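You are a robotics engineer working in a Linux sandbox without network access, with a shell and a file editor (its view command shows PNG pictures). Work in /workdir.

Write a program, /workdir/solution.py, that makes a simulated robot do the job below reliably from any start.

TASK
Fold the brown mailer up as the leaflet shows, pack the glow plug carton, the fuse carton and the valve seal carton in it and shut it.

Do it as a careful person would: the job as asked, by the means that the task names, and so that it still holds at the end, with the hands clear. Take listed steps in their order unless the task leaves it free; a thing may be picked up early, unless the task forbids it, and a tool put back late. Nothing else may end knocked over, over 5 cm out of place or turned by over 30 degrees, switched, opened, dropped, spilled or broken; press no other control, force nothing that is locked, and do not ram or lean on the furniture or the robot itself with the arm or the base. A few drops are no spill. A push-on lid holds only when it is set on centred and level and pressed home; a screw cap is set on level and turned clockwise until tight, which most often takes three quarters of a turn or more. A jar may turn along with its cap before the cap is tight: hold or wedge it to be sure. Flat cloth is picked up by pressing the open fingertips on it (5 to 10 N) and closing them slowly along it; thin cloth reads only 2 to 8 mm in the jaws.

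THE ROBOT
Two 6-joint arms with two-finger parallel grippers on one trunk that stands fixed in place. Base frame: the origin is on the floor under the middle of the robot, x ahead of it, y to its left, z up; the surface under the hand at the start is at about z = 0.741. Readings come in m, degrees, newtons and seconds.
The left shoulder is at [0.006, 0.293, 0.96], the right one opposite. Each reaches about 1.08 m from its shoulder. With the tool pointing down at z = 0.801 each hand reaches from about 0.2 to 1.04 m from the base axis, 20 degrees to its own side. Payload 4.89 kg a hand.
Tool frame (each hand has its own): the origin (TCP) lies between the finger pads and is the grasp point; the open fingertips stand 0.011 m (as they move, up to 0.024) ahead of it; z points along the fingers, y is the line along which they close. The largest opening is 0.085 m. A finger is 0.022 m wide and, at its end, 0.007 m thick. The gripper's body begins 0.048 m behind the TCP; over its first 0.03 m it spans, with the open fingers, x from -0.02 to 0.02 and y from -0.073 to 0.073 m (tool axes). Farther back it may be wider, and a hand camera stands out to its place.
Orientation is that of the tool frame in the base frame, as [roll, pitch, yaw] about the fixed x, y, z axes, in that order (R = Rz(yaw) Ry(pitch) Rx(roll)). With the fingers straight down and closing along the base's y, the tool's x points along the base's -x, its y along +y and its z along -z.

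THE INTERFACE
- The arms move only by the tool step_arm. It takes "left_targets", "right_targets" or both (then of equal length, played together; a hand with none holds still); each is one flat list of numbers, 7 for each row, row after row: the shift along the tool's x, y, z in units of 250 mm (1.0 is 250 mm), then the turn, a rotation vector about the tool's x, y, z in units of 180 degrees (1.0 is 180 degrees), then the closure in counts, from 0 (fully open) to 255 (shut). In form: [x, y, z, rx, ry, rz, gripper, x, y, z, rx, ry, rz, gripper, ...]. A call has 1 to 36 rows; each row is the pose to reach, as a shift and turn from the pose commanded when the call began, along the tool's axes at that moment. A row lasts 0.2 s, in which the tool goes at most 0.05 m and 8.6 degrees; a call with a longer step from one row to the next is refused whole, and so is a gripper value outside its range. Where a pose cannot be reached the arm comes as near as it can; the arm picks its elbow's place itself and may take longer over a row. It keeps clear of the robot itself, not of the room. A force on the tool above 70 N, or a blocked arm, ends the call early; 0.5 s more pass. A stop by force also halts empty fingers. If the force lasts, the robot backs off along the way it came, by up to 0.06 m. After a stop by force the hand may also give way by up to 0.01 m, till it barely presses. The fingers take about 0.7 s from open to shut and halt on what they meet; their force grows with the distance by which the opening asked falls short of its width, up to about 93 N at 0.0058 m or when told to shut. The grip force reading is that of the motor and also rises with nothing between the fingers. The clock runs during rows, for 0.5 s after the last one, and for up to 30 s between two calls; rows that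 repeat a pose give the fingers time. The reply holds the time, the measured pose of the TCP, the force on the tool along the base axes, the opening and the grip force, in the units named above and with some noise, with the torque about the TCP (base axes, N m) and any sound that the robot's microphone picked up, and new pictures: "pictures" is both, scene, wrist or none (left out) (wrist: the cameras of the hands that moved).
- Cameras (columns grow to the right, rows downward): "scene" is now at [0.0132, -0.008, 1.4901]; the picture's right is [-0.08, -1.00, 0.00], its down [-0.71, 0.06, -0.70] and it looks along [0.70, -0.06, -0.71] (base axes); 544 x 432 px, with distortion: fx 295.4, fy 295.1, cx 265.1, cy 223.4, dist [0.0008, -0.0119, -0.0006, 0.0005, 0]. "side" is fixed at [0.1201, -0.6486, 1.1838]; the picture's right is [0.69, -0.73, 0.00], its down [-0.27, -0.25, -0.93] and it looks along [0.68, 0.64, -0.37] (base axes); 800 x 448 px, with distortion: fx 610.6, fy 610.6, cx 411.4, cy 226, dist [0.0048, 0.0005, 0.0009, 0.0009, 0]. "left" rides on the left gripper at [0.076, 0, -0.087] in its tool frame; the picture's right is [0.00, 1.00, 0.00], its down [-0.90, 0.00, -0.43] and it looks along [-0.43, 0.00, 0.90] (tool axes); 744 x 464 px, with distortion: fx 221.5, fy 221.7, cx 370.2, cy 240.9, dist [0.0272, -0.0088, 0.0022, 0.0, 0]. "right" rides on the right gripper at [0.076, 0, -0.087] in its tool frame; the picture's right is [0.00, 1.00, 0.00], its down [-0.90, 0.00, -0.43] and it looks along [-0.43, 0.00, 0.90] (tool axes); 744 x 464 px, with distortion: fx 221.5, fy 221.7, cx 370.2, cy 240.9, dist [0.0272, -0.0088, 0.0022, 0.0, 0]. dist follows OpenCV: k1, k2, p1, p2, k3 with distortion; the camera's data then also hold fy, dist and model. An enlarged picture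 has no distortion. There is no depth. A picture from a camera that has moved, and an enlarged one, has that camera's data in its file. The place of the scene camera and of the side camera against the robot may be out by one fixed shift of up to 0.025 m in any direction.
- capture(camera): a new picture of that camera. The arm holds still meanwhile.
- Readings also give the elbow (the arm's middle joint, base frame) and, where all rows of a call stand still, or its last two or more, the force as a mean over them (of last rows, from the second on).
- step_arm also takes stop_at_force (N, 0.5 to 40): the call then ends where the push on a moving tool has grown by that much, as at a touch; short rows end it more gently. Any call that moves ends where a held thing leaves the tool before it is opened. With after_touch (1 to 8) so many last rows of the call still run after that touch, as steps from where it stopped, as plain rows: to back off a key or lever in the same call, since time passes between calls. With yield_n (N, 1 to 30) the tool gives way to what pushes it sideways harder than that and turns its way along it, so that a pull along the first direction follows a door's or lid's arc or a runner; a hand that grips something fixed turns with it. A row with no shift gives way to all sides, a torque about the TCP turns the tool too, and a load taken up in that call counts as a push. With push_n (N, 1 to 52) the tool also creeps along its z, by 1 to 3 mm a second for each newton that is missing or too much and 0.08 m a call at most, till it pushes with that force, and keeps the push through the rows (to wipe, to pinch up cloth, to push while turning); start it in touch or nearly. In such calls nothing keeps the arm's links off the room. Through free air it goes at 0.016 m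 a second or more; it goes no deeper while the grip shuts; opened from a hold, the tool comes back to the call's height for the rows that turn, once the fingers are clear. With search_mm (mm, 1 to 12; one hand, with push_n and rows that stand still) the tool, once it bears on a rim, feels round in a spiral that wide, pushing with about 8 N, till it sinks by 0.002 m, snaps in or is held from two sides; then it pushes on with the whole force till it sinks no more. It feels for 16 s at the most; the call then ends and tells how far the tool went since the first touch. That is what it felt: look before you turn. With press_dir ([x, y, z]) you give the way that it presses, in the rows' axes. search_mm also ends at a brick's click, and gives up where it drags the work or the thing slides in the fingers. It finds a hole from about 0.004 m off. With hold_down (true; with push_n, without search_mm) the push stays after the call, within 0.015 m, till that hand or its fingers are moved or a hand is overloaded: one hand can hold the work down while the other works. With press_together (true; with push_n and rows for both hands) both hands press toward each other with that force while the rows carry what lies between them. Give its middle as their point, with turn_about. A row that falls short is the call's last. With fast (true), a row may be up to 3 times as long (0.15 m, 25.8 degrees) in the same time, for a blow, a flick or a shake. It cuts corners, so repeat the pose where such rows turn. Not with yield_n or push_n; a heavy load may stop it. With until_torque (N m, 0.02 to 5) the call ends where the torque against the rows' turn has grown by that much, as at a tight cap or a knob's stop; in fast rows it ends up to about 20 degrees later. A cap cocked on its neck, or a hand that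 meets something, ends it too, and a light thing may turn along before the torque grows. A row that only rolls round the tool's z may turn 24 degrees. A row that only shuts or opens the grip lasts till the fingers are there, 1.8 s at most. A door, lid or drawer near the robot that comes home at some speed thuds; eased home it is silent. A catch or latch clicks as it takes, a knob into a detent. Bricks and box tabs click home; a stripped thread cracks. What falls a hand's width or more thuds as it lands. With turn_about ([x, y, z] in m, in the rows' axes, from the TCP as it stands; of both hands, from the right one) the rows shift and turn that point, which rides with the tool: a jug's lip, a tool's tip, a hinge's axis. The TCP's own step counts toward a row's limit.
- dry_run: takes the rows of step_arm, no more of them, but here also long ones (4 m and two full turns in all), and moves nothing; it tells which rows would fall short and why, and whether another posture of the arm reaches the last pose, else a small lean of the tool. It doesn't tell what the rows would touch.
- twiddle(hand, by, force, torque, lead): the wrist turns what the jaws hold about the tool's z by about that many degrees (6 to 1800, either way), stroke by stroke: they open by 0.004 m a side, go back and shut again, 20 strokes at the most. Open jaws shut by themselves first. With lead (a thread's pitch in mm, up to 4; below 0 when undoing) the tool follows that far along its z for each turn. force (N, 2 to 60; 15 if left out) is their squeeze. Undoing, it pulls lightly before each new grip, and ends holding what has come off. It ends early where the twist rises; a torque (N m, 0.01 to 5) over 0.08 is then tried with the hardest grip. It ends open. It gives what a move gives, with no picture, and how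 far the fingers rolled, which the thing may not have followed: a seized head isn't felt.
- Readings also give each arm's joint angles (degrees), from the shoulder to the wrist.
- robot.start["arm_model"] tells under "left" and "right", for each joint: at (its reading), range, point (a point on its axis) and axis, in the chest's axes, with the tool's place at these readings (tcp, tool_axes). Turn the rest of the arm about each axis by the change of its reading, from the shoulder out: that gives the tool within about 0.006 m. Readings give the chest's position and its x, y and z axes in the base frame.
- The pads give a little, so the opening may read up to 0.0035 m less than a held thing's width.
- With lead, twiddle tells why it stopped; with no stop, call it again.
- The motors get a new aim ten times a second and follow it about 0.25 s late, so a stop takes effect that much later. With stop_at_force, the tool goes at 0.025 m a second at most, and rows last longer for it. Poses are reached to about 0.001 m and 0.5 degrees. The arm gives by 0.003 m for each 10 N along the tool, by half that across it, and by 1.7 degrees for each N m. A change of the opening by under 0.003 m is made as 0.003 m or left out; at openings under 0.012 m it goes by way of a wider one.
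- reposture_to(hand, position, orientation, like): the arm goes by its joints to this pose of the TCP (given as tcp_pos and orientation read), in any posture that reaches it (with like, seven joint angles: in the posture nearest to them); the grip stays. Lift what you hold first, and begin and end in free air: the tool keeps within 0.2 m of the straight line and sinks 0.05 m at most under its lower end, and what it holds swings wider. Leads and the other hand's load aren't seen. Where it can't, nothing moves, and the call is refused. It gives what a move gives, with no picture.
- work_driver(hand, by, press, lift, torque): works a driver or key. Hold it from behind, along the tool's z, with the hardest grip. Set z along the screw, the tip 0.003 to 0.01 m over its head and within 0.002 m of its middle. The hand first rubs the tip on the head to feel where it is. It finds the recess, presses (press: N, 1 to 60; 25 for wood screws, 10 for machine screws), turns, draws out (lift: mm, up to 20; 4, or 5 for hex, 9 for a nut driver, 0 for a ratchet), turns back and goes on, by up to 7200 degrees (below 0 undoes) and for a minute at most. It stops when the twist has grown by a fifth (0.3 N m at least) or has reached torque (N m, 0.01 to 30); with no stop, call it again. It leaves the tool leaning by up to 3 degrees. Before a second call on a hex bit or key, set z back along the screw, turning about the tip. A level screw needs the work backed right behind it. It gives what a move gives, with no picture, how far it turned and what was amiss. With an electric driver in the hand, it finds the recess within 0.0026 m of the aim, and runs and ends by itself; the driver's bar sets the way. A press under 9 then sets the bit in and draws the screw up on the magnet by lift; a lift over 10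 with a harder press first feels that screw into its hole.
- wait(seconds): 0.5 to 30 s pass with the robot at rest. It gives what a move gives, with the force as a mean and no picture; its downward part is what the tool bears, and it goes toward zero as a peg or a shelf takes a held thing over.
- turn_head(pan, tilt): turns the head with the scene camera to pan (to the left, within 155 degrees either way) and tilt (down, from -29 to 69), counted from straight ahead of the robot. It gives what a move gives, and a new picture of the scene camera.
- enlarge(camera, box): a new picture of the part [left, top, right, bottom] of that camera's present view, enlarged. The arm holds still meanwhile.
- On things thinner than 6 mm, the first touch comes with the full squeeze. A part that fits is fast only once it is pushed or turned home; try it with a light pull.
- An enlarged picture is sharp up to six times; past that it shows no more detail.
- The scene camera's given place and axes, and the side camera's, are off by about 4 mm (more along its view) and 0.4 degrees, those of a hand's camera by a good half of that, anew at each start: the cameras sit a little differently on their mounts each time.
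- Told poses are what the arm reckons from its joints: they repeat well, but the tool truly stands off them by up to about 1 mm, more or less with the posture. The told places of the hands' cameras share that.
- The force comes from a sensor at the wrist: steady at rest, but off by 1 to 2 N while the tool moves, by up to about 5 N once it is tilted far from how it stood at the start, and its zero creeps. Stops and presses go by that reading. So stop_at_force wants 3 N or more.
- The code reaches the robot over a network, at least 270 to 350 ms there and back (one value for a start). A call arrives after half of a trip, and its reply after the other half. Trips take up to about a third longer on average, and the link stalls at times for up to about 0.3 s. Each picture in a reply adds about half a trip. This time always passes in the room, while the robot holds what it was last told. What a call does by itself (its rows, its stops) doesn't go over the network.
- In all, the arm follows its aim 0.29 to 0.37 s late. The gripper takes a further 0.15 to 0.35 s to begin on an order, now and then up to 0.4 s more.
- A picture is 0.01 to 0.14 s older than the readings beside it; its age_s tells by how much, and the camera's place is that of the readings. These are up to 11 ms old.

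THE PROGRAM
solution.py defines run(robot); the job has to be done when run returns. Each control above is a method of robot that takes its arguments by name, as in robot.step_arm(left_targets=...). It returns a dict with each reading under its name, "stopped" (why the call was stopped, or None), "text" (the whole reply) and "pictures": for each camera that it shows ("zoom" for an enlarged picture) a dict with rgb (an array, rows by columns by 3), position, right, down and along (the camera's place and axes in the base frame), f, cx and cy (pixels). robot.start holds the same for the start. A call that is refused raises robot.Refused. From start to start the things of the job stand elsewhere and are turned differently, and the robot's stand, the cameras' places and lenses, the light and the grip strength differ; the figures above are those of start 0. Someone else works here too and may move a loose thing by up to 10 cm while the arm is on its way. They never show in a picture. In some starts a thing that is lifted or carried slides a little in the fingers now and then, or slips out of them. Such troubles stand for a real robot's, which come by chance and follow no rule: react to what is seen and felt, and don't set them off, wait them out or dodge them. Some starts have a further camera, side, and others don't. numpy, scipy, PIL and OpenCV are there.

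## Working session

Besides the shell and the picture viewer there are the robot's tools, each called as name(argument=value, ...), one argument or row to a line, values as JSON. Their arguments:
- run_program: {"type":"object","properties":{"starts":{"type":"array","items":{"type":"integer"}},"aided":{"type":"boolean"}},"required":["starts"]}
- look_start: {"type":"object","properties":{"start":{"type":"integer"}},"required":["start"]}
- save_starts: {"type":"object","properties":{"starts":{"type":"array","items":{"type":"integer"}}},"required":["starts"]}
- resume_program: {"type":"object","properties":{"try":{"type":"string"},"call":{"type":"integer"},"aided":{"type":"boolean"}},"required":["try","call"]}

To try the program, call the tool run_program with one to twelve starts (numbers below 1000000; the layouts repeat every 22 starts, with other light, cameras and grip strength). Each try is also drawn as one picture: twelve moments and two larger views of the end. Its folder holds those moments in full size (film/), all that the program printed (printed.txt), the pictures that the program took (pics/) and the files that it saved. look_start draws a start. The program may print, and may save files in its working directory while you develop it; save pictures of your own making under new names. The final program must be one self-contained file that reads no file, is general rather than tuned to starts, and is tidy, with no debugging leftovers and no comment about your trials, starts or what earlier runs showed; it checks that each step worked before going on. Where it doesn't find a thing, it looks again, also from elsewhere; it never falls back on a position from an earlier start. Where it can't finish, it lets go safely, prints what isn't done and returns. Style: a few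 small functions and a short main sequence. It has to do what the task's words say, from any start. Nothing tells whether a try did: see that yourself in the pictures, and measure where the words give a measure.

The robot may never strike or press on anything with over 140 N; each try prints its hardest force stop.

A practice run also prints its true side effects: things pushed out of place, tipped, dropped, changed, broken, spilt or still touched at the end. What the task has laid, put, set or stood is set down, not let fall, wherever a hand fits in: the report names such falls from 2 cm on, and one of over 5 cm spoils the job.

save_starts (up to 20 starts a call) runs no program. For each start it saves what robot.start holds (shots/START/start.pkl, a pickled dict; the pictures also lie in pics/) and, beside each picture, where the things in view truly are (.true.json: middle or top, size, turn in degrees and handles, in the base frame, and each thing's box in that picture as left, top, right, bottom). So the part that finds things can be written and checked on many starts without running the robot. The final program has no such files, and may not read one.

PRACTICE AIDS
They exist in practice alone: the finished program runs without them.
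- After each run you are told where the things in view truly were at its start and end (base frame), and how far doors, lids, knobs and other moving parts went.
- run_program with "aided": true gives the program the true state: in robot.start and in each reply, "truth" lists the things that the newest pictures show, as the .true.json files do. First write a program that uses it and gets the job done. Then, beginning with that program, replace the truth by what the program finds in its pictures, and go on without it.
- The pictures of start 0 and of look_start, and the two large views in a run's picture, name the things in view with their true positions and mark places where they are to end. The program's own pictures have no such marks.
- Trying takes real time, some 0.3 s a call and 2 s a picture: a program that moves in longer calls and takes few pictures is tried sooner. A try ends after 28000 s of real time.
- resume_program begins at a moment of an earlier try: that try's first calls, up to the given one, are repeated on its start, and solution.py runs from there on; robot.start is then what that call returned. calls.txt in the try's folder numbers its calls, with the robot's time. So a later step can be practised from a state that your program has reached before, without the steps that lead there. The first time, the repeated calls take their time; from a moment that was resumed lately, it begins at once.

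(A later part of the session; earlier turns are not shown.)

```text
truly, parts that move: brown mailer right front ear turns from 90 (shut) to 0 (open) degrees: -0 at the start, -0 to 149.2 on the way, 89.5 at the end; brown mailer front wall turns from 90 (shut) to 0 (open) degrees: 0 at the start, -3.5 to 132.7 on the way, 89.4 at the end; brown mailer left inner wall turns from 90 (shut) to 0 (open) degrees: 0 at the start, 0 to 118.7 on the way, 88.6 at the end; brown mailer right wall top turns from 90 (shut) to 0 (open) degrees: 0 at the start, 0 to 94.2 on the way, 90.3 at the end; brown mailer right outer wall turns from 90 (shut) to 0 (open) degrees: -0 at the start, -0 to 90.4 on the way, 89.6 at the end; brown mailer right inner wall turns from 90 (shut) to 0 (open) degrees: 0 at the start, 0 to 120.4 on the way, 89.1 at the end; brown mailer left wall top turns from 90 (shut) to 0 (open) degrees: 0 at the start, 0 to 94.1 on the way, 90.8 at the end; brown mailer left outer wall turns from 90 (shut) to 0 (open) degrees: -0 at the start, -0 to 90.4 on the way, 89.6 at the end

start 400004: the program ran to its end; ended at 1107 s after 516 calls; force stops 0; side effects: none; picture: runs/106_start400004/film.png
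truly, at the start (base frame, m): brown mailer middle [0.79, -0.131, 0.742], turned -135.0 degrees; glow plug carton middle [0.711, 0.307, 0.749], turned 31.0 degrees; brown mailer inside top [0.793, -0.134, 0.744], turned -135.0 degrees; fuse carton middle [0.718, -0.393, 0.748], turned -118.0 degrees; valve seal carton middle [0.875, -0.433, 0.749], turned -66.0 degrees; brown mailer right inner wall middle [0.644, -0.279, 0.742], turned to 0.0 degrees (shut 90.0, open 0.0); brown mailer right wall top middle [0.67, -0.253, 0.742], turned to 0.0 degrees (shut 90.0, open 0.0); brown mailer right outer wall middle [0.697, -0.226, 0.742], turned to -0.0 degrees (shut 90.0, open 0.0); brown mailer right back ear middle [0.769, -0.28, 0.742], turned to 0.0 degrees (shut 90.0, open 0.0); brown mailer front wall middle [0.726, -0.067, 0.742], turned to 0.0 degrees (shut 90.0, open 0.0); brown mailer left front ear middle [0.812, 0.017, 0.742], turned to -0.0 degrees (shut 90.0, open 0.0); brown mailer right lid wing middle [0.839, -0.339, 0.742], turned to 0.0 degrees (shut 90.0, open 0.0); brown mailer right front ear middle [0.642, -0.153, 0.742], turned to -0.0 degrees (shut 90.0, open 0.0); brown mailer back wall middle [0.855, -0.196, 0.742], turned to -0.0 degrees (shut 90.0, open 0.0)
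truly, at the end (base frame, m): brown mailer middle [0.689, 0.164, 0.742], turned -90.0 degrees; glow plug carton middle [0.724, 0.179, 0.752], turned -86.0 degrees; brown mailer inside top [0.693, 0.164, 0.744], turned -90.0 degrees; fuse carton middle [0.686, 0.129, 0.751], turned -90.0 degrees; valve seal carton middle [0.685, 0.207, 0.762], turned -2.0 degrees; brown mailer left wall top middle [0.689, 0.259, 0.811], turned to 91.3 degrees (shut 90.0, open 0.0); brown mailer right wall top middle [0.689, 0.069, 0.811], turned to 90.4 degrees (shut 90.0, open 0.0); brown mailer left front ear middle [0.657, 0.259, 0.776], turned to 89.5 degrees (shut 90.0, open 0.0); brown mailer left outer wall middle [0.689, 0.262, 0.777], turned to 89.6 degrees (shut 90.0, open 0.0); brown mailer right front ear middle [0.657, 0.069, 0.776], turned to 89.5 degrees (shut 90.0, open 0.0); brown mailer right outer wall middle [0.689, 0.065, 0.777], turned to 89.6 degrees (shut 90.0, open 0.0); brown mailer left inner wall middle [0.689, 0.255, 0.777], turned to 88.1 degrees (shut 90.0, open 0.0); brown mailer left lid wing middle [0.69, 0.248, 0.783], turned to 95.5 degrees (shut 90.0, open 0.0); brown mailer right inner wall middle [0.689, 0.073, 0.777], turned to 89.0 degrees (shut 90.0, open 0.0); brown mailer right lid wing middle [0.691, 0.08, 0.783], turned to 96.4 degrees (shut 90.0, open 0.0); brown mailer left back ear middle [0.72, 0.259, 0.775], turned to 89.5 degrees (shut 90.0, open 0.0)
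truly, parts that move: brown mailer right inner wall turns from 90 (shut) to 0 (open) degrees: 0 at the start, 0 to 119.6 on the way, 89 at the end; brown mailer right wall top turns from 90 (shut) to 0 (open) degrees: 0 at the start, 0 to 94 on the way, 90.4 at the end; brown mailer right outer wall turns from 90 (shut) to 0 (open) degrees: -0 at the start, -0 to 90.4 on the way, 89.6 at the end; brown mailer right back ear turns from 90 (shut) to 0 (open) degrees: 0 at the start, -23.1 to 151.5 on the way, 89.5 at the end; brown mailer front wall turns from 90 (shut) to 0 (open) degrees: 0 at the start, -3.7 to 133.6 on the way, 89.3 at the end; brown mailer left front ear turns from 90 (shut) to 0 (open) degrees: -0 at the start, -0 to 150.1 on the way, 89.5 at the end; brown mailer right lid wing turns from 90 (shut) to 0 (open) degrees: 0 at the start, 0 to 167.9 on the way, 96.4 at the end; brown mailer right front ear turns from 90 (shut) to 0 (open) degrees: -0 at the start, -0 to 150.6 on the way, 89.5 at the end

start 400005: the program ran to its end; ended at 1069 s after 519 calls; force stops 0; side effects: none; picture: runs/106_start400005/film.png
truly, at the start (base frame, m): brown mailer middle [0.742, 0.064, 0.751], turned -54.0 degrees; glow plug carton middle [0.809, 0.407, 0.758], turned 148.0 degrees; brown mailer inside top [0.745, 0.066, 0.753], turned -54.0 degrees; fuse carton middle [0.878, -0.226, 0.758], turned -38.0 degrees; valve seal carton middle [0.935, -0.333, 0.758], turned -141.0 degrees; brown mailer left inner wall middle [0.62, 0.232, 0.751], turned to 0.0 degrees (shut 90.0, open 0.0); brown mailer left wall top middle [0.642, 0.202, 0.751], turned to 0.0 degrees (shut 90.0, open 0.0); brown mailer left outer wall middle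 [0.664, 0.172, 0.751], turned to -0.0 degrees (shut 90.0, open 0.0); brown mailer left back ear middle [0.744, 0.214, 0.751], turned to 0.0 degrees (shut 90.0, open 0.0); brown mailer left front ear middle [0.599, 0.109, 0.751], turned to -0.0 degrees (shut 90.0, open 0.0); brown mailer left lid wing middle [0.822, 0.261, 0.751], turned to 0.0 degrees (shut 90.0, open 0.0); brown mailer back wall middle [0.816, 0.117, 0.751], turned to -0.0 degrees (shut 90.0, open 0.0); brown mailer front wall middle [0.668, 0.011, 0.751], turned to 0.0 degrees (shut 90.0, open 0.0); brown mailer lid middle [0.888, 0.17, 0.751], turned to -0.0 degrees (shut 90.0, open 0.0); brown mailer right front ear middle [0.739, -0.086, 0.751], turned to -0.0 degrees (shut 90.0, open 0.0)
truly, at the end (base frame, m): brown mailer middle [0.708, 0.17, 0.751], turned -90.0 degrees; glow plug carton middle [0.748, 0.181, 0.761], turned 90.0 degrees; brown mailer inside top [0.712, 0.17, 0.753], turned -90.0 degrees; fuse carton middle [0.705, 0.136, 0.761], turned -90.0 degrees; valve seal carton middle [0.703, 0.215, 0.761], turned -180.0 degrees; brown mailer left wall top middle [0.708, 0.265, 0.82], turned to 91.1 degrees (shut 90.0, open 0.0); brown mailer right wall top middle [0.708, 0.075, 0.82], turned to 91.6 degrees (shut 90.0, open 0.0); brown mailer left front ear middle [0.677, 0.265, 0.785], turned to 89.5 degrees (shut 90.0, open 0.0); brown mailer left outer wall middle [0.709, 0.269, 0.786], turned to 89.6 degrees (shut 90.0, open 0.0); brown mailer right front ear middle [0.676, 0.075, 0.785], turned to 89.5 degrees (shut 90.0, open 0.0); brown mailer right outer wall middle [0.708, 0.071, 0.786], turned to 89.6 degrees (shut 90.0, open 0.0); brown mailer left inner wall middle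 [0.708, 0.261, 0.786], turned to 88.3 degrees (shut 90.0, open 0.0); brown mailer left lid wing middle [0.71, 0.255, 0.792], turned to 94.9 degrees (shut 90.0, open 0.0); brown mailer right inner wall middle [0.708, 0.079, 0.786], turned to 87.8 degrees (shut 90.0, open 0.0); brown mailer right lid wing middle [0.709, 0.085, 0.792], turned to 95.1 degrees (shut 90.0, open 0.0); brown mailer left back ear middle [0.739, 0.265, 0.784], turned to 89.5 degrees (shut 90.0, open 0.0)
truly, parts that move: brown mailer left inner wall turns from 90 (shut) to 0 (open) degrees: 0 at the start, 0 to 119.2 on the way, 88.3 at the end; brown mailer left wall top turns from 90 (shut) to 0 (open) degrees: 0 at the start, 0 to 93.8 on the way, 91.1 at the end; brown mailer left outer wall turns from 90 (shut) to 0 (open) degrees: -0 at the start, -0 to 90.4 on the way, 89.6 at the end; brown mailer left back ear turns from 90 (shut) to 0 (open) degrees: 0 at the start, -19.9 to 151.3 on the way, 89.5 at the end; brown mailer left front ear turns from 90 (shut) to 0 (open) degrees: -0 at the start, -0 to 150.5 on the way, 89.5 at the end; brown mailer left lid wing turns from 90 (shut) to 0 (open) degrees: 0 at the start, 0 to 167.4 on the way, 94.9 at the end; brown mailer back wall turns from 90 (shut) to 0 (open) degrees: -0 at the start, -0.6 to 144.2 on the way, 91 at the end; brown mailer front wall turns from 90 (shut) to 0 (open) degrees: 0 at the start, -3.6 to 134 on the way, 89.3 at the end

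start 400006: the program ran to its end; ended at 1036 s after 517 calls; force stops 0; side effects: none; picture: runs/106_start400006/film.png
truly, at the start (base frame, m): brown mailer middle [0.785, -0.014, 0.749], turned -53.0 degrees; glow plug carton middle [0.769, 0.443, 0.756], turned 103.0 degrees; brown mailer inside top [0.789, -0.011, 0.75], turned -53.0 degrees; fuse carton middle [0.67, -0.374, 0.756], turned 179.0 degrees; valve seal carton middle [0.859, -0.407, 0.756], turned 96.0 degrees; brown mailer left inner wall middle [0.661, 0.154, 0.749], turned to 0.0 degrees (shut 90.0, open 0.0); brown mailer left wall top middle [0.684, 0.124, 0.749], turned to 0.0 degrees (shut 90.0, open 0.0); brown mailer left outer wall middle [0.706, 0.093, 0.749], turned to -0.0 degrees (shut 90.0, open 0.0); brown mailer left front ear middle [0.642, 0.029, 0.749], turned to -0.0 degrees (shut 90.0, open 0.0); brown mailer left back ear middle [0.786, 0.136, 0.749], turned to 0.0 degrees (shut 90.0, open 0.0); brown mailer left lid wing middle [0.863, 0.184, 0.749], turned to 0.0 degrees (shut 90.0, open 0.0); brown mailer front wall middle [0.712, -0.068, 0.749], turned to 0.0 degrees (shut 90.0, open 0.0); brown mailer back wall middle [0.859, 0.041, 0.749], turned to -0.0 degrees (shut 90.0, open 0.0); brown mailer right front ear middle [0.785, -0.164, 0.749], turned to -0.0 degrees (shut 90.0, open 0.0); brown mailer lid middle [0.93, 0.094, 0.749], turned to -0.0 degrees (shut 90.0, open 0.0); brown mailer right outer wall middle [0.865, -0.121, 0.749], turned to -0.0 degrees (shut 90.0, open 0.0)
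truly, at the end (base frame, m): brown mailer middle [0.716, 0.168, 0.749], turned -90.0 degrees; glow plug carton middle [0.757, 0.179, 0.759], turned 90.0 degrees; brown mailer inside top [0.72, 0.168, 0.75], turned -90.0 degrees; fuse carton middle [0.714, 0.13, 0.759], turned 90.0 degrees; valve seal carton middle [0.711, 0.212, 0.759], turned 180.0 degrees; brown mailer left wall top middle [0.717, 0.263, 0.818], turned to 90.4 degrees (shut 90.0, open 0.0); brown mailer right wall top middle [0.716, 0.073, 0.818], turned to 90.7 degrees (shut 90.0, open 0.0); brown mailer left front ear middle [0.685, 0.263, 0.782], turned to 89.5 degrees (shut 90.0, open 0.0); brown mailer right front ear middle [0.684, 0.073, 0.782], turned to 89.5 degrees (shut 90.0, open 0.0); brown mailer left outer wall middle [0.717, 0.266, 0.784], turned to 89.6 degrees (shut 90.0, open 0.0); brown mailer right outer wall middle [0.716, 0.069, 0.784], turned to 89.6 degrees (shut 90.0, open 0.0); brown mailer left inner wall middle [0.717, 0.259, 0.784], turned to 89.1 degrees (shut 90.0, open 0.0); brown mailer left lid wing middle [0.718, 0.252, 0.79], turned to 95.6 degrees (shut 90.0, open 0.0); brown mailer right inner wall middle [0.716, 0.076, 0.784], turned to 88.7 degrees (shut 90.0, open 0.0); brown mailer right lid wing middle [0.717, 0.084, 0.79], turned to 96.4 degrees (shut 90.0, open 0.0); brown mailer left back ear middle [0.747, 0.263, 0.782], turned to 89.5 degrees (shut 90.0, open 0.0)
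truly, parts that move: brown mailer left inner wall turns from 90 (shut) to 0 (open) degrees: 0 at the start, 0 to 115 on the way, 89.1 at the end; brown mailer left wall top turns from 90 (shut) to 0 (open) degrees: 0 at the start, 0 to 94 on the way, 90.4 at the end; brown mailer left outer wall turns from 90 (shut) to 0 (open) degrees: -0 at the start, -0 to 90.4 on the way, 89.6 at the end; brown mailer left front ear turns from 90 (shut) to 0 (open) degrees: -0 at the start, -0 to 150.1 on the way, 89.5 at the end; brown mailer left back ear turns from 90 (shut) to 0 (open) degrees: 0 at the start, -22.6 to 151.7 on the way, 89.5 at the end; brown mailer left lid wing turns from 90 (shut) to 0 (open) degrees: 0 at the start, -0.4 to 169.1 on the way, 95.6 at the end; brown mailer front wall turns from 90 (shut) to 0 (open) degrees: 0 at the start, -3.7 to 132.1 on the way, 89.3 at the end; brown mailer back wall turns from 90 (shut) to 0 (open) degrees: -0 at the start, -0.6 to 145.3 on the way, 90.9 at the end

start 400007: the program ran to its end; ended at 944 s after 490 calls; force stops 0; side effects: none; picture: runs/106_start400007/film.png
truly, at the start (base frame, m): brown mailer middle [0.756, -0.029, 0.733], turned -133.0 degrees; glow plug carton middle [0.747, 0.321, 0.74], turned -24.0 degrees; brown mailer inside top [0.759, -0.032, 0.735], turned -133.0 degrees; fuse carton middle [0.719, -0.311, 0.74], turned -131.0 degrees; valve seal carton middle [0.881, -0.372, 0.74], turned 164.0 degrees; brown mailer right inner wall middle [0.615, -0.182, 0.733], turned to 0.0 degrees (shut 90.0, open 0.0); brown mailer right wall top middle [0.64, -0.155, 0.733], turned to 0.0 degrees (shut 90.0, open 0.0); brown mailer left front ear middle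 [0.771, 0.12, 0.733], turned to -0.0 degrees (shut 90.0, open 0.0); brown mailer front wall middle [0.689, 0.032, 0.733], turned to 0.0 degrees (shut 90.0, open 0.0); brown mailer right outer wall middle [0.665, -0.127, 0.733], turned to -0.0 degrees (shut 90.0, open 0.0); brown mailer right back ear middle [0.74, -0.178, 0.733], turned to 0.0 degrees (shut 90.0, open 0.0); brown mailer right front ear middle [0.608, -0.057, 0.733], turned to -0.0 degrees (shut 90.0, open 0.0); brown mailer right lid wing middle [0.812, -0.234, 0.733], turned to 0.0 degrees (shut 90.0, open 0.0); brown mailer left outer wall middle [0.846, 0.069, 0.733], turned to -0.0 degrees (shut 90.0, open 0.0); brown mailer left wall top middle [0.871, 0.096, 0.733], turned to 0.0 degrees (shut 90.0, open 0.0); brown mailer left inner wall middle [0.897, 0.124, 0.733], turned to 0.0 degrees (shut 90.0, open 0.0)
truly, at the end (base frame, m): brown mailer middle [0.701, 0.161, 0.733], turned -90.0 degrees; glow plug carton middle [0.741, 0.174, 0.743], turned -90.0 degrees; brown mailer inside top [0.705, 0.161, 0.735], turned -90.0 degrees; fuse carton middle [0.701, 0.122, 0.743], turned -90.0 degrees; valve seal carton middle [0.693, 0.203, 0.743], turned -180.0 degrees; brown mailer left wall top middle [0.701, 0.256, 0.802], turned to 90.6 degrees (shut 90.0, open 0.0); brown mailer right wall top middle [0.701, 0.066, 0.802], turned to 90.6 degrees (shut 90.0, open 0.0); brown mailer left front ear middle [0.67, 0.256, 0.767], turned to 89.5 degrees (shut 90.0, open 0.0); brown mailer left outer wall middle [0.701, 0.259, 0.768], turned to 89.6 degrees (shut 90.0, open 0.0); brown mailer right front ear middle [0.669, 0.066, 0.767], turned to 89.5 degrees (shut 90.0, open 0.0); brown mailer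 right outer wall middle [0.701, 0.062, 0.768], turned to 89.6 degrees (shut 90.0, open 0.0); brown mailer left inner wall middle [0.701, 0.252, 0.768], turned to 88.8 degrees (shut 90.0, open 0.0); brown mailer left lid wing middle [0.703, 0.245, 0.775], turned to 95.1 degrees (shut 90.0, open 0.0); brown mailer right inner wall middle [0.701, 0.069, 0.768], turned to 88.8 degrees (shut 90.0, open 0.0); brown mailer right lid wing middle [0.702, 0.076, 0.774], turned to 94.8 degrees (shut 90.0, open 0.0); brown mailer left back ear middle [0.732, 0.256, 0.766], turned to 89.5 degrees (shut 90.0, open 0.0)
truly, parts that move: brown mailer right inner wall turns from 90 (shut) to 0 (open) degrees: 0 at the start, 0 to 114.7 on the way, 88.8 at the end; brown mailer right wall top turns from 90 (shut) to 0 (open) degrees: 0 at the start, 0 to 94.4 on the way, 90.6 at the end; brown mailer left front ear turns from 90 (shut) to 0 (open) degrees: -0 at the start, -0 to 149.9 on the way, 89.5 at the end; brown mailer front wall turns from 90 (shut) to 0 (open) degrees: 0 at the start, -3.4 to 129.8 on the way, 89.3 at the end; brown mailer right outer wall turns from 90 (shut) to 0 (open) degrees: -0 at the start, -0 to 90.3 on the way, 89.6 at the end; brown mailer right back ear turns from 90 (shut) to 0 (open) degrees: 0 at the start, -19.6 to 151.6 on the way, 89.5 at the end; brown mailer right front ear turns from 90 (shut) to 0 (open) degrees: -0 at the start, -0 to 148.3 on the way, 89.5 at the end; brown mailer right lid wing turns from 90 (shut) to 0 (open) degrees: 0 at the start, 0 to 167.6 on the way, 94.8 at the end

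start 400008: the program ran to its end; ended at 1081 s after 521 calls; force stops 0; side effects: none; picture: runs/106_start400008/film.png
truly, at the start (base frame, m): brown mailer middle [0.765, 0.031, 0.751], turned -93.0 degrees; glow plug carton middle [0.708, 0.433, 0.758], turned 84.0 degrees; brown mailer inside top [0.769, 0.031, 0.753], turned -93.0 degrees; fuse carton middle [0.626, -0.299, 0.757], turned -164.0 degrees; valve seal carton middle [0.644, -0.181, 0.759], turned 166.0 degrees; brown mailer left inner wall middle [0.777, 0.239, 0.751], turned to 0.0 degrees (shut 90.0, open 0.0); brown mailer left wall top middle [0.775, 0.202, 0.751], turned to 0.0 degrees (shut 90.0, open 0.0); brown mailer left front ear middle [0.682, 0.156, 0.751], turned to -0.0 degrees (shut 90.0, open 0.0); brown mailer left outer wall middle [0.772, 0.164, 0.751], turned to -0.0 degrees (shut 90.0, open 0.0); brown mailer left back ear middle [0.861, 0.146, 0.751], turned to 0.0 degrees (shut 90.0, open 0.0); brown mailer right front ear middle [0.669, -0.084, 0.751], turned to -0.0 degrees (shut 90.0, open 0.0); brown mailer right inner wall middle [0.753, -0.176, 0.751], turned to 0.0 degrees (shut 90.0, open 0.0); brown mailer front wall middle [0.674, 0.036, 0.751], turned to 0.0 degrees (shut 90.0, open 0.0); brown mailer right wall top middle [0.755, -0.139, 0.751], turned to 0.0 degrees (shut 90.0, open 0.0); brown mailer right outer wall middle [0.758, -0.101, 0.751], turned to -0.0 degrees (shut 90.0, open 0.0); brown mailer left lid wing middle [0.951, 0.134, 0.751], turned to 0.0 degrees (shut 90.0, open 0.0)
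truly, at the end (base frame, m): brown mailer middle [0.668, 0.168, 0.751], turned -89.0 degrees; glow plug carton middle [0.707, 0.181, 0.761], turned -89.0 degrees; brown mailer inside top [0.672, 0.168, 0.753], turned -89.0 degrees; fuse carton middle [0.668, 0.129, 0.76], turned -88.0 degrees; valve seal carton middle [0.661, 0.212, 0.762], turned -179.0 degrees; brown mailer left wall top middle [0.667, 0.263, 0.82], turned to 90.9 degrees (shut 90.0, open 0.0); brown mailer right wall top middle [0.669, 0.073, 0.82], turned to 91.3 degrees (shut 90.0, open 0.0); brown mailer right front ear middle [0.637, 0.073, 0.785], turned to 89.5 degrees (shut 90.0, open 0.0); brown mailer left front ear middle [0.635, 0.263, 0.785], turned to 89.5 degrees (shut 90.0, open 0.0); brown mailer left outer wall middle [0.667, 0.267, 0.786], turned to 89.6 degrees (shut 90.0, open 0.0); brown mailer right outer wall middle [0.669, 0.07, 0.786], turned to 89.6 degrees (shut 90.0, open 0.0); brown mailer left inner wall middle [0.667, 0.26, 0.786], turned to 88.5 degrees (shut 90.0, open 0.0); brown mailer left lid wing middle [0.668, 0.253, 0.792], turned to 95.4 degrees (shut 90.0, open 0.0); brown mailer right lid wing middle [0.67, 0.083, 0.792], turned to 94.6 degrees (shut 90.0, open 0.0); brown mailer right inner wall middle [0.669, 0.077, 0.786], turned to 88.1 degrees (shut 90.0, open 0.0); brown mailer left back ear middle [0.697, 0.264, 0.784], turned to 89.5 degrees (shut 90.0, open 0.0)
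truly, parts that move: brown mailer left inner wall turns from 90 (shut) to 0 (open) degrees: 0 at the start, 0 to 110.8 on the way, 88.5 at the end; brown mailer left wall top turns from 90 (shut) to 0 (open) degrees: 0 at the start, 0 to 94.6 on the way, 90.9 at the end; brown mailer left front ear turns from 90 (shut) to 0 (open) degrees: -0 at the start, -0 to 150.3 on the way, 89.5 at the end; brown mailer left outer wall turns from 90 (shut) to 0 (open) degrees: -0 at the start, -0 to 90.4 on the way, 89.6 at the end; brown mailer left back ear turns from 90 (shut) to 0 (open) degrees: 0 at the start, -21.7 to 151.5 on the way, 89.5 at the end; brown mailer right front ear turns from 90 (shut) to 0 (open) degrees: -0 at the start, -0 to 150.4 on the way, 89.5 at the end; brown mailer right inner wall turns from 90 (shut) to 0 (open) degrees: 0 at the start, 0 to 112.7 on the way, 88.1 at the end; brown mailer front wall turns from 90 (shut) to 0 (open) degrees: 0 at the start, -3.7 to 131.6 on the way, 89.3 at the end

start 400009: the program ran to its end; ended at 1052 s after 524 calls; force stops 0; side effects: none; picture: runs/106_start400009/film.png
truly, at the start (base frame, m): brown mailer middle [0.739, -0.081, 0.741], turned -77.0 degrees; glow plug carton middle [0.787, 0.293, 0.749], turned -56.0 degrees; brown mailer inside top [0.743, -0.08, 0.743], turned -77.0 degrees; fuse carton middle [0.971, -0.281, 0.749], turned 74.0 degrees; valve seal carton middle [0.954, -0.471, 0.749], turned -58.0 degrees; brown mailer right front ear middle [0.678, -0.218, 0.741], turned to -0.0 degrees (shut 90.0, open 0.0); brown mailer right inner wall middle [0.785, -0.284, 0.741], turned to 0.0 degrees (shut 90.0, open 0.0); brown mailer right wall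 top middle [0.777, -0.248, 0.741], turned to 0.0 degrees (shut 90.0, open 0.0); brown mailer right outer wall middle [0.768, -0.211, 0.741], turned to -0.0 degrees (shut 90.0, open 0.0); brown mailer left front ear middle [0.625, 0.016, 0.741], turned to -0.0 degrees (shut 90.0, open 0.0); brown mailer left inner wall middle [0.692, 0.122, 0.741], turned to 0.0 degrees (shut 90.0, open 0.0); brown mailer left wall top middle [0.701, 0.085, 0.741], turned to 0.0 degrees (shut 90.0, open 0.0); brown mailer left outer wall middle [0.709, 0.049, 0.741], turned to -0.0 degrees (shut 90.0, open 0.0); brown mailer front wall middle [0.65, -0.101, 0.741], turned to 0.0 degrees (shut 90.0, open 0.0); brown mailer right back ear middle [0.853, -0.178, 0.741], turned to 0.0 degrees (shut 90.0, open 0.0); brown mailer left back ear middle [0.799, 0.056, 0.741], turned to 0.0 degrees (shut 90.0, open 0.0)
truly, at the end (base frame, m): brown mailer middle [0.7, 0.17, 0.741], turned -91.0 degrees; glow plug carton middle [0.74, 0.18, 0.752], turned -91.0 degrees; brown mailer inside top [0.704, 0.17, 0.743], turned -91.0 degrees; fuse carton middle [0.698, 0.136, 0.752], turned 90.0 degrees; valve seal carton middle [0.696, 0.216, 0.752], turned -1.0 degrees; brown mailer left wall top middle [0.701, 0.265, 0.81], turned to 91.0 degrees (shut 90.0, open 0.0); brown mailer right wall top middle [0.699, 0.074, 0.81], turned to 91.0 degrees (shut 90.0, open 0.0); brown mailer left front ear middle [0.67, 0.265, 0.775], turned to 89.5 degrees (shut 90.0, open 0.0); brown mailer left outer wall middle [0.701, 0.268, 0.776], turned to 89.6 degrees (shut 90.0, open 0.0); brown mailer right front ear middle [0.668, 0.075, 0.775], turned to 89.5 degrees (shut 90.0, open 0.0); brown mailer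 right outer wall middle [0.699, 0.071, 0.776], turned to 89.6 degrees (shut 90.0, open 0.0); brown mailer left inner wall middle [0.701, 0.261, 0.776], turned to 88.4 degrees (shut 90.0, open 0.0); brown mailer left lid wing middle [0.703, 0.254, 0.783], turned to 95.2 degrees (shut 90.0, open 0.0); brown mailer right inner wall middle [0.699, 0.078, 0.776], turned to 88.4 degrees (shut 90.0, open 0.0); brown mailer right lid wing middle [0.701, 0.086, 0.783], turned to 97.3 degrees (shut 90.0, open 0.0); brown mailer left back ear middle [0.732, 0.264, 0.774], turned to 89.5 degrees (shut 90.0, open 0.0)
truly, parts that move: brown mailer right front ear turns from 90 (shut) to 0 (open) degrees: -0 at the start, -0 to 148.9 on the way, 89.5 at the end; brown mailer right inner wall turns from 90 (shut) to 0 (open) degrees: 0 at the start, 0 to 112.2 on the way, 88.4 at the end; brown mailer right wall top turns from 90 (shut) to 0 (open) degrees: 0 at the start, 0 to 94.8 on the way, 91 at the end; brown mailer right outer wall turns from 90 (shut) to 0 (open) degrees: -0 at the start, -0 to 90.3 on the way, 89.6 at the end; brown mailer left front ear turns from 90 (shut) to 0 (open) degrees: -0 at the start, -0 to 150.8 on the way, 89.5 at the end; brown mailer left inner wall turns from 90 (shut) to 0 (open) degrees: 0 at the start, -0.2 to 110 on the way, 88.4 at the end; brown mailer left wall top turns from 90 (shut) to 0 (open) degrees: 0 at the start, -0.1 to 94.5 on the way, 91 at the end; brown mailer left outer wall turns from 90 (shut) to 0 (open) degrees: -0 at the start, -0 to 90.4 on the way, 89.6 at the end

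start 400010: the program ran to its end; ended at 1082 s after 535 calls; force stops 0; side effects: none; picture: runs/106_start400010/film.png
truly, at the start (base frame, m): brown mailer middle [0.735, 0.075, 0.734], turned -86.0 degrees; glow plug carton middle [0.943, 0.32, 0.741], turned -5.0 degrees; brown mailer inside top [0.739, 0.076, 0.735], turned -86.0 degrees; fuse carton middle [0.864, -0.173, 0.741], turned 132.0 degrees; valve seal carton middle [0.694, -0.278, 0.741], turned 106.0 degrees; brown mailer left front ear middle [0.637, 0.189, 0.734], turned to -0.0 degrees (shut 90.0, open 0.0); brown mailer left wall top middle [0.723, 0.246, 0.734], turned to 0.0 degrees (shut 90.0, open 0.0); brown mailer left outer wall middle [0.726, 0.208, 0.734], turned to -0.0 degrees (shut 90.0, open 0.0); brown mailer left inner wall middle [0.721, 0.283, 0.734], turned to 0.0 degrees (shut 90.0, open 0.0); brown mailer front wall middle [0.644, 0.069, 0.734], turned to 0.0 degrees (shut 90.0, open 0.0); brown mailer right inner wall middle [0.749, -0.132, 0.734], turned to 0.0 degrees (shut 90.0, open 0.0); brown mailer left back ear middle [0.816, 0.201, 0.734], turned to 0.0 degrees (shut 90.0, open 0.0); brown mailer right wall top middle [0.746, -0.095, 0.734], turned to 0.0 degrees (shut 90.0, open 0.0); brown mailer right front ear middle [0.653, -0.05, 0.734], turned to -0.0 degrees (shut 90.0, open 0.0); brown mailer right outer wall middle [0.744, -0.057, 0.734], turned to -0.0 degrees (shut 90.0, open 0.0); brown mailer back wall middle [0.826, 0.082, 0.734], turned to -0.0 degrees (shut 90.0, open 0.0)
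truly, at the end (base frame, m): brown mailer middle [0.683, 0.17, 0.734], turned -91.0 degrees; glow plug carton middle [0.721, 0.181, 0.744], turned -91.0 degrees; brown mailer inside top [0.687, 0.17, 0.735], turned -91.0 degrees; fuse carton middle [0.681, 0.135, 0.744], turned 90.0 degrees; valve seal carton middle [0.675, 0.215, 0.744], turned -180.0 degrees; brown mailer left wall top middle [0.684, 0.266, 0.803], turned to 91.1 degrees (shut 90.0, open 0.0); brown mailer right wall top middle [0.682, 0.075, 0.803], turned to 90.7 degrees (shut 90.0, open 0.0); brown mailer left front ear middle [0.652, 0.266, 0.767], turned to 89.5 degrees (shut 90.0, open 0.0); brown mailer left outer wall middle [0.684, 0.269, 0.769], turned to 89.6 degrees (shut 90.0, open 0.0); brown mailer right front ear middle [0.65, 0.076, 0.767], turned to 89.5 degrees (shut 90.0, open 0.0); brown mailer right outer wall middle [0.681, 0.072, 0.769], turned to 89.6 degrees (shut 90.0, open 0.0); brown mailer left inner wall middle [0.684, 0.262, 0.769], turned to 88.3 degrees (shut 90.0, open 0.0); brown mailer left lid wing middle [0.685, 0.255, 0.775], turned to 96.1 degrees (shut 90.0, open 0.0); brown mailer right inner wall middle [0.682, 0.079, 0.769], turned to 88.7 degrees (shut 90.0, open 0.0); brown mailer right lid wing middle [0.683, 0.086, 0.775], turned to 95.7 degrees (shut 90.0, open 0.0); brown mailer left back ear middle [0.714, 0.265, 0.767], turned to 89.5 degrees (shut 90.0, open 0.0)
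truly, parts that move: brown mailer left front ear turns from 90 (shut) to 0 (open) degrees: -0 at the start, -0 to 150.4 on the way, 89.5 at the end; brown mailer left wall top turns from 90 (shut) to 0 (open) degrees: 0 at the start, 0 to 94.7 on the way, 91.1 at the end; brown mailer left outer wall turns from 90 (shut) to 0 (open) degrees: -0 at the start, -0 to 91.2 on the way, 89.6 at the end; brown mailer left inner wall turns from 90 (shut) to 0 (open) degrees: 0 at the start, 0 to 112.2 on the way, 88.3 at the end; brown mailer front wall turns from 90 (shut) to 0 (open) degrees: 0 at the start, -3.8 to 129.2 on the way, 89.4 at the end; brown mailer right inner wall turns from 90 (shut) to 0 (open) degrees: 0 at the start, 0 to 111.3 on the way, 88.7 at the end; brown mailer left back ear turns from 90 (shut) to 0 (open) degrees: 0 at the start, -22.1 to 150.5 on the way, 89.5 at the end; brown mailer right wall top turns from 90 (shut) to 0 (open) degrees: 0 at the start, 0 to 94.1 on the way, 90.7 at the end

start 400011: the program ran to its end; ended at 1070 s after 546 calls; force stops 0; side effects: none; picture: runs/106_start400011/film.png
truly, at the start (base frame, m): brown mailer middle [0.756, 0.078, 0.735], turned -116.0 degrees; glow plug carton middle [0.684, 0.424, 0.743], turned 146.0 degrees; brown mailer inside top [0.76, 0.076, 0.736], turned -116.0 degrees; fuse carton middle [0.923, -0.281, 0.741], turned -173.0 degrees; valve seal carton middle [0.717, -0.209, 0.742], turned 163.0 degrees; brown mailer right inner wall middle [0.664, -0.109, 0.735], turned to 0.0 degrees (shut 90.0, open 0.0); brown mailer right wall top middle [0.681, -0.076, 0.735], turned to 0.0 degrees (shut 90.0, open 0.0); brown mailer right front ear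 middle [0.623, 0.01, 0.735], turned to -0.0 degrees (shut 90.0, open 0.0); brown mailer right outer wall middle [0.697, -0.042, 0.735], turned to -0.0 degrees (shut 90.0, open 0.0); brown mailer left front ear middle [0.729, 0.225, 0.735], turned to -0.0 degrees (shut 90.0, open 0.0); brown mailer front wall middle [0.675, 0.118, 0.735], turned to 0.0 degrees (shut 90.0, open 0.0); brown mailer right back ear middle [0.783, -0.07, 0.735], turned to 0.0 degrees (shut 90.0, open 0.0); brown mailer left outer wall middle [0.815, 0.197, 0.735], turned to -0.0 degrees (shut 90.0, open 0.0); brown mailer left wall top middle [0.832, 0.231, 0.735], turned to 0.0 degrees (shut 90.0, open 0.0); brown mailer left inner wall middle [0.848, 0.264, 0.735], turned to 0.0 degrees (shut 90.0, open 0.0); brown mailer right lid wing middle [0.868, -0.103, 0.735], turned to 0.0 degrees (shut 90.0, open 0.0)
truly, at the end (base frame, m): brown mailer middle [0.696, 0.174, 0.735], turned -90.0 degrees; glow plug carton middle [0.736, 0.186, 0.746], turned 90.0 degrees; brown mailer inside top [0.7, 0.174, 0.736], turned -90.0 degrees; fuse carton middle [0.694, 0.137, 0.744], turned 90.0 degrees; valve seal carton middle [0.69, 0.218, 0.745], turned 180.0 degrees; brown mailer left wall top middle [0.696, 0.27, 0.804], turned to 91.1 degrees (shut 90.0, open 0.0); brown mailer right wall top middle [0.695, 0.079, 0.804], turned to 90.8 degrees (shut 90.0, open 0.0); brown mailer left front ear middle [0.664, 0.27, 0.768], turned to 89.5 degrees (shut 90.0, open 0.0); brown mailer left outer wall middle [0.696, 0.273, 0.769], turned to 89.6 degrees (shut 90.0, open 0.0); brown mailer right front ear middle [0.664, 0.079, 0.768], turned to 89.5 degrees (shut 90.0, open 0.0); brown mailer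 right outer wall middle [0.695, 0.076, 0.769], turned to 89.6 degrees (shut 90.0, open 0.0); brown mailer left inner wall middle [0.696, 0.266, 0.77], turned to 88.4 degrees (shut 90.0, open 0.0); brown mailer left lid wing middle [0.698, 0.259, 0.776], turned to 95.9 degrees (shut 90.0, open 0.0); brown mailer right lid wing middle [0.697, 0.089, 0.776], turned to 94.5 degrees (shut 90.0, open 0.0); brown mailer right inner wall middle [0.695, 0.083, 0.77], turned to 88.6 degrees (shut 90.0, open 0.0); brown mailer left back ear middle [0.727, 0.269, 0.767], turned to 89.5 degrees (shut 90.0, open 0.0)
truly, parts that move: brown mailer right inner wall turns from 90 (shut) to 0 (open) degrees: 0 at the start, -0.1 to 111.6 on the way, 88.6 at the end; brown mailer right wall top turns from 90 (shut) to 0 (open) degrees: 0 at the start, -0.2 to 94.1 on the way, 90.8 at the end; brown mailer right front ear turns from 90 (shut) to 0 (open) degrees: -0 at the start, -0 to 149.9 on the way, 89.5 at the end; brown mailer right outer wall turns from 90 (shut) to 0 (open) degrees: -0 at the start, -0 to 90.4 on the way, 89.6 at the end; brown mailer left front ear turns from 90 (shut) to 0 (open) degrees: -0 at the start, -0 to 150.7 on the way, 89.5 at the end; brown mailer front wall turns from 90 (shut) to 0 (open) degrees: 0 at the start, -3.7 to 131.6 on the way, 89.3 at the end; brown mailer right back ear turns from 90 (shut) to 0 (open) degrees: 0 at the start, -21 to 150.5 on the way, 89.5 at the end; brown mailer left outer wall turns from 90 (shut) to 0 (open) degrees: -0 at the start, -0 to 90.4 on the way, 89.6 at the end
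```

View /workdir/runs/106_start400004/film.png

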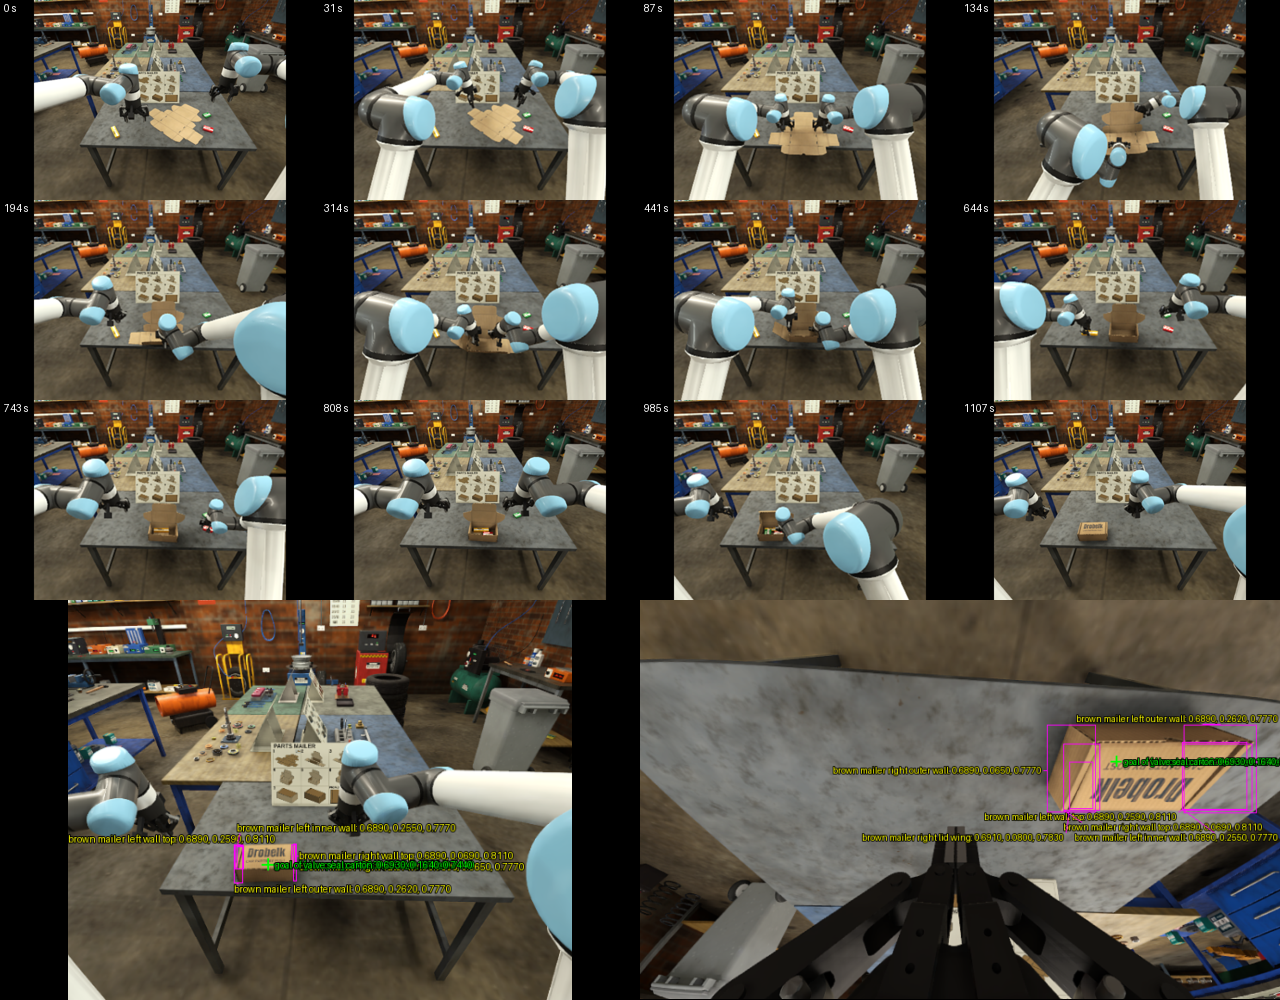

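```bash
cd /workdir && cp solution.py old/solution_106.py && for d in runs/106_*; do echo $d; cat $d/printed.txt; done; ls runs/106_start400004 runs/106_start400004/pics | tail -60; grep -n "^def \|^class " solution.py
```

```text
runs/106_start400001
runs/106_start400002
runs/106_start400003
runs/106_start400004
runs/106_start400005
runs/106_start400006
runs/106_start400007
runs/106_start400008
runs/106_start400009
runs/106_start400010
runs/106_start400011
480_zoom.json
480_zoom.png
481_left.json
481_left.png
482_right.json
482_right.png
492_zoom.json
492_zoom.png
493_left.json
493_left.png
494_right.json
494_right.png
502_zoom.json
502_zoom.png
503_left.json
503_left.png
504_right.json
504_right.png
510_zoom.json
510_zoom.png
511_left.json
511_left.png
512_right.json
512_right.png
517_zoom.json
517_zoom.png
518_left.json
518_left.png
519_right.json
519_right.png
527_zoom.json
527_zoom.png
528_left.json
528_left.png
529_right.json
529_right.png
535_zoom.json
535_zoom.png
536_left.json
536_left.png
537_right.json
537_right.png
543_zoom.json
543_zoom.png
544_left.json
544_left.png
545_right.json
545_right.png
553_zoom.json
553_zoom.png
554_left.json
554_left.png
555_right.json
555_right.png
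558_zoom.json
558_zoom.png
559_left.json
559_left.png
560_right.json
560_right.png
25:class Unfinished(Exception):
31:def vec(*values):
35:def unit(vectors):
39:def sin(angle):
43:def cos(angle):
47:def wrap(angle, period=360):
51:def turn(axis, angle):
55:def aim(lean=0, toward=-90, camera=-90, side=1):
62:def tip_reach(opening):
67:def tip_radius(attitude, direction=UP):
72:def wrist(pose, behind=242):
76:def spare_reach(hand, pose):
80:def subdivide(pose, way, step):
94:class Arms:
171:class Frame:
205:def offset(pose, *by):
211:def strip(u0, u1, v0, v1):
215:def die_cut():
245:def placed(name, folds):
255:def on_panel(name, points, folds):
260:def behind(name, spot, folds, attitude, gap=0):
268:def grid(*axes):
272:def span(reach, step):
276:def sample(image, pixels):
283:class Camera:
305:class View:
339:def edges_of(faces):
348:def cover(edges, eye, rays):
357:class Sight:
409:class Thing(Frame):
487:class Table(Thing):
528:class Carton(Thing):
582:class Mailer(Thing):
666:def look_round(arms, found, what):
677:def look_for_cartons(box):
689:def until(done, step, what, tries=3):
699:def park(box, *hands):
711:def press(frame, force, poses, clear=140):
722:def feel(frame, hand, spot):
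734:def release(box, *hands):
739:def hold_rim(box, hand):
747:def let_go(box, *hands):
761:def grip_wall(box, hand, lift=0):
774:def drop_wall(box, hand):
782:def slide(box, hand, origin, yaw):
790:def move_mailer(box, hand, origin, yaw):
796:def shove(box, hand, depth):
820:def safe_depth(swing):
826:def route(box):
835:def in_notch(hand, place, notch, camera, clear=1, height=0):
849:def stroke(places, notches):
866:def plan_drag(box):
881:def drag_blank(box):
900:def lay_at_edge(box):
910:def rocker(far, near, swing=0):
917:def under_lid(angle, v=262, *attitude):
922:def get_under_lid(box):
941:def fold_back_wall(box):
962:def fold_front_wall(box):
979:def fold_ear(box, hand, end):
996:def fold_ears(box, hand):
1008:def crease_side(box, hand):
1026:def prepare_side(box, hand):
1038:def prepare_sides(box):
1046:def draw_walls_up(box, hand):
1058:def roll_side(box, hand):
1083:def on_wall(hand, height, opening, roll=0):
1087:def flatten_side(box, hand):
1099:def press_wall(box, hand, opening, force):
1109:def latch_side(box, hand):
1125:def close_side(box, hand):
1140:def close_right_side(box):
1148:def close_left_side(box):
1154:def close_sides(box):
1163:def astride(height, opening):
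1167:def draw_nearer(carton, line, hand, distance):
1180:def close_gently(arms, hand):
1193:def take(carton, hand):
1211:def carry(frame, hand, *way):
1217:def set_down(frame, hand, pose, nudge=0):
1230:def crowding(carton, box, hand):
1236:def handle(carton, box, deliver):
1256:def clear_way(box):
1281:def square_up(box, hand, width):
1296:def put_in(carton, box, hand):
1315:def pack(box):
1324:def fold_tuck_flap(box):
1342:def fold_wing(box, hand):
1363:def fold_lid_flaps(box):
1374:def straddle(lid, flap, on_flap, on_lid):
1382:def shut_lid(box):
1400:def shut(box):
1413:def survey(box):
1434:def raise_walls(box):
1439:def persist(stage, box):
1451:def run(robot):
```

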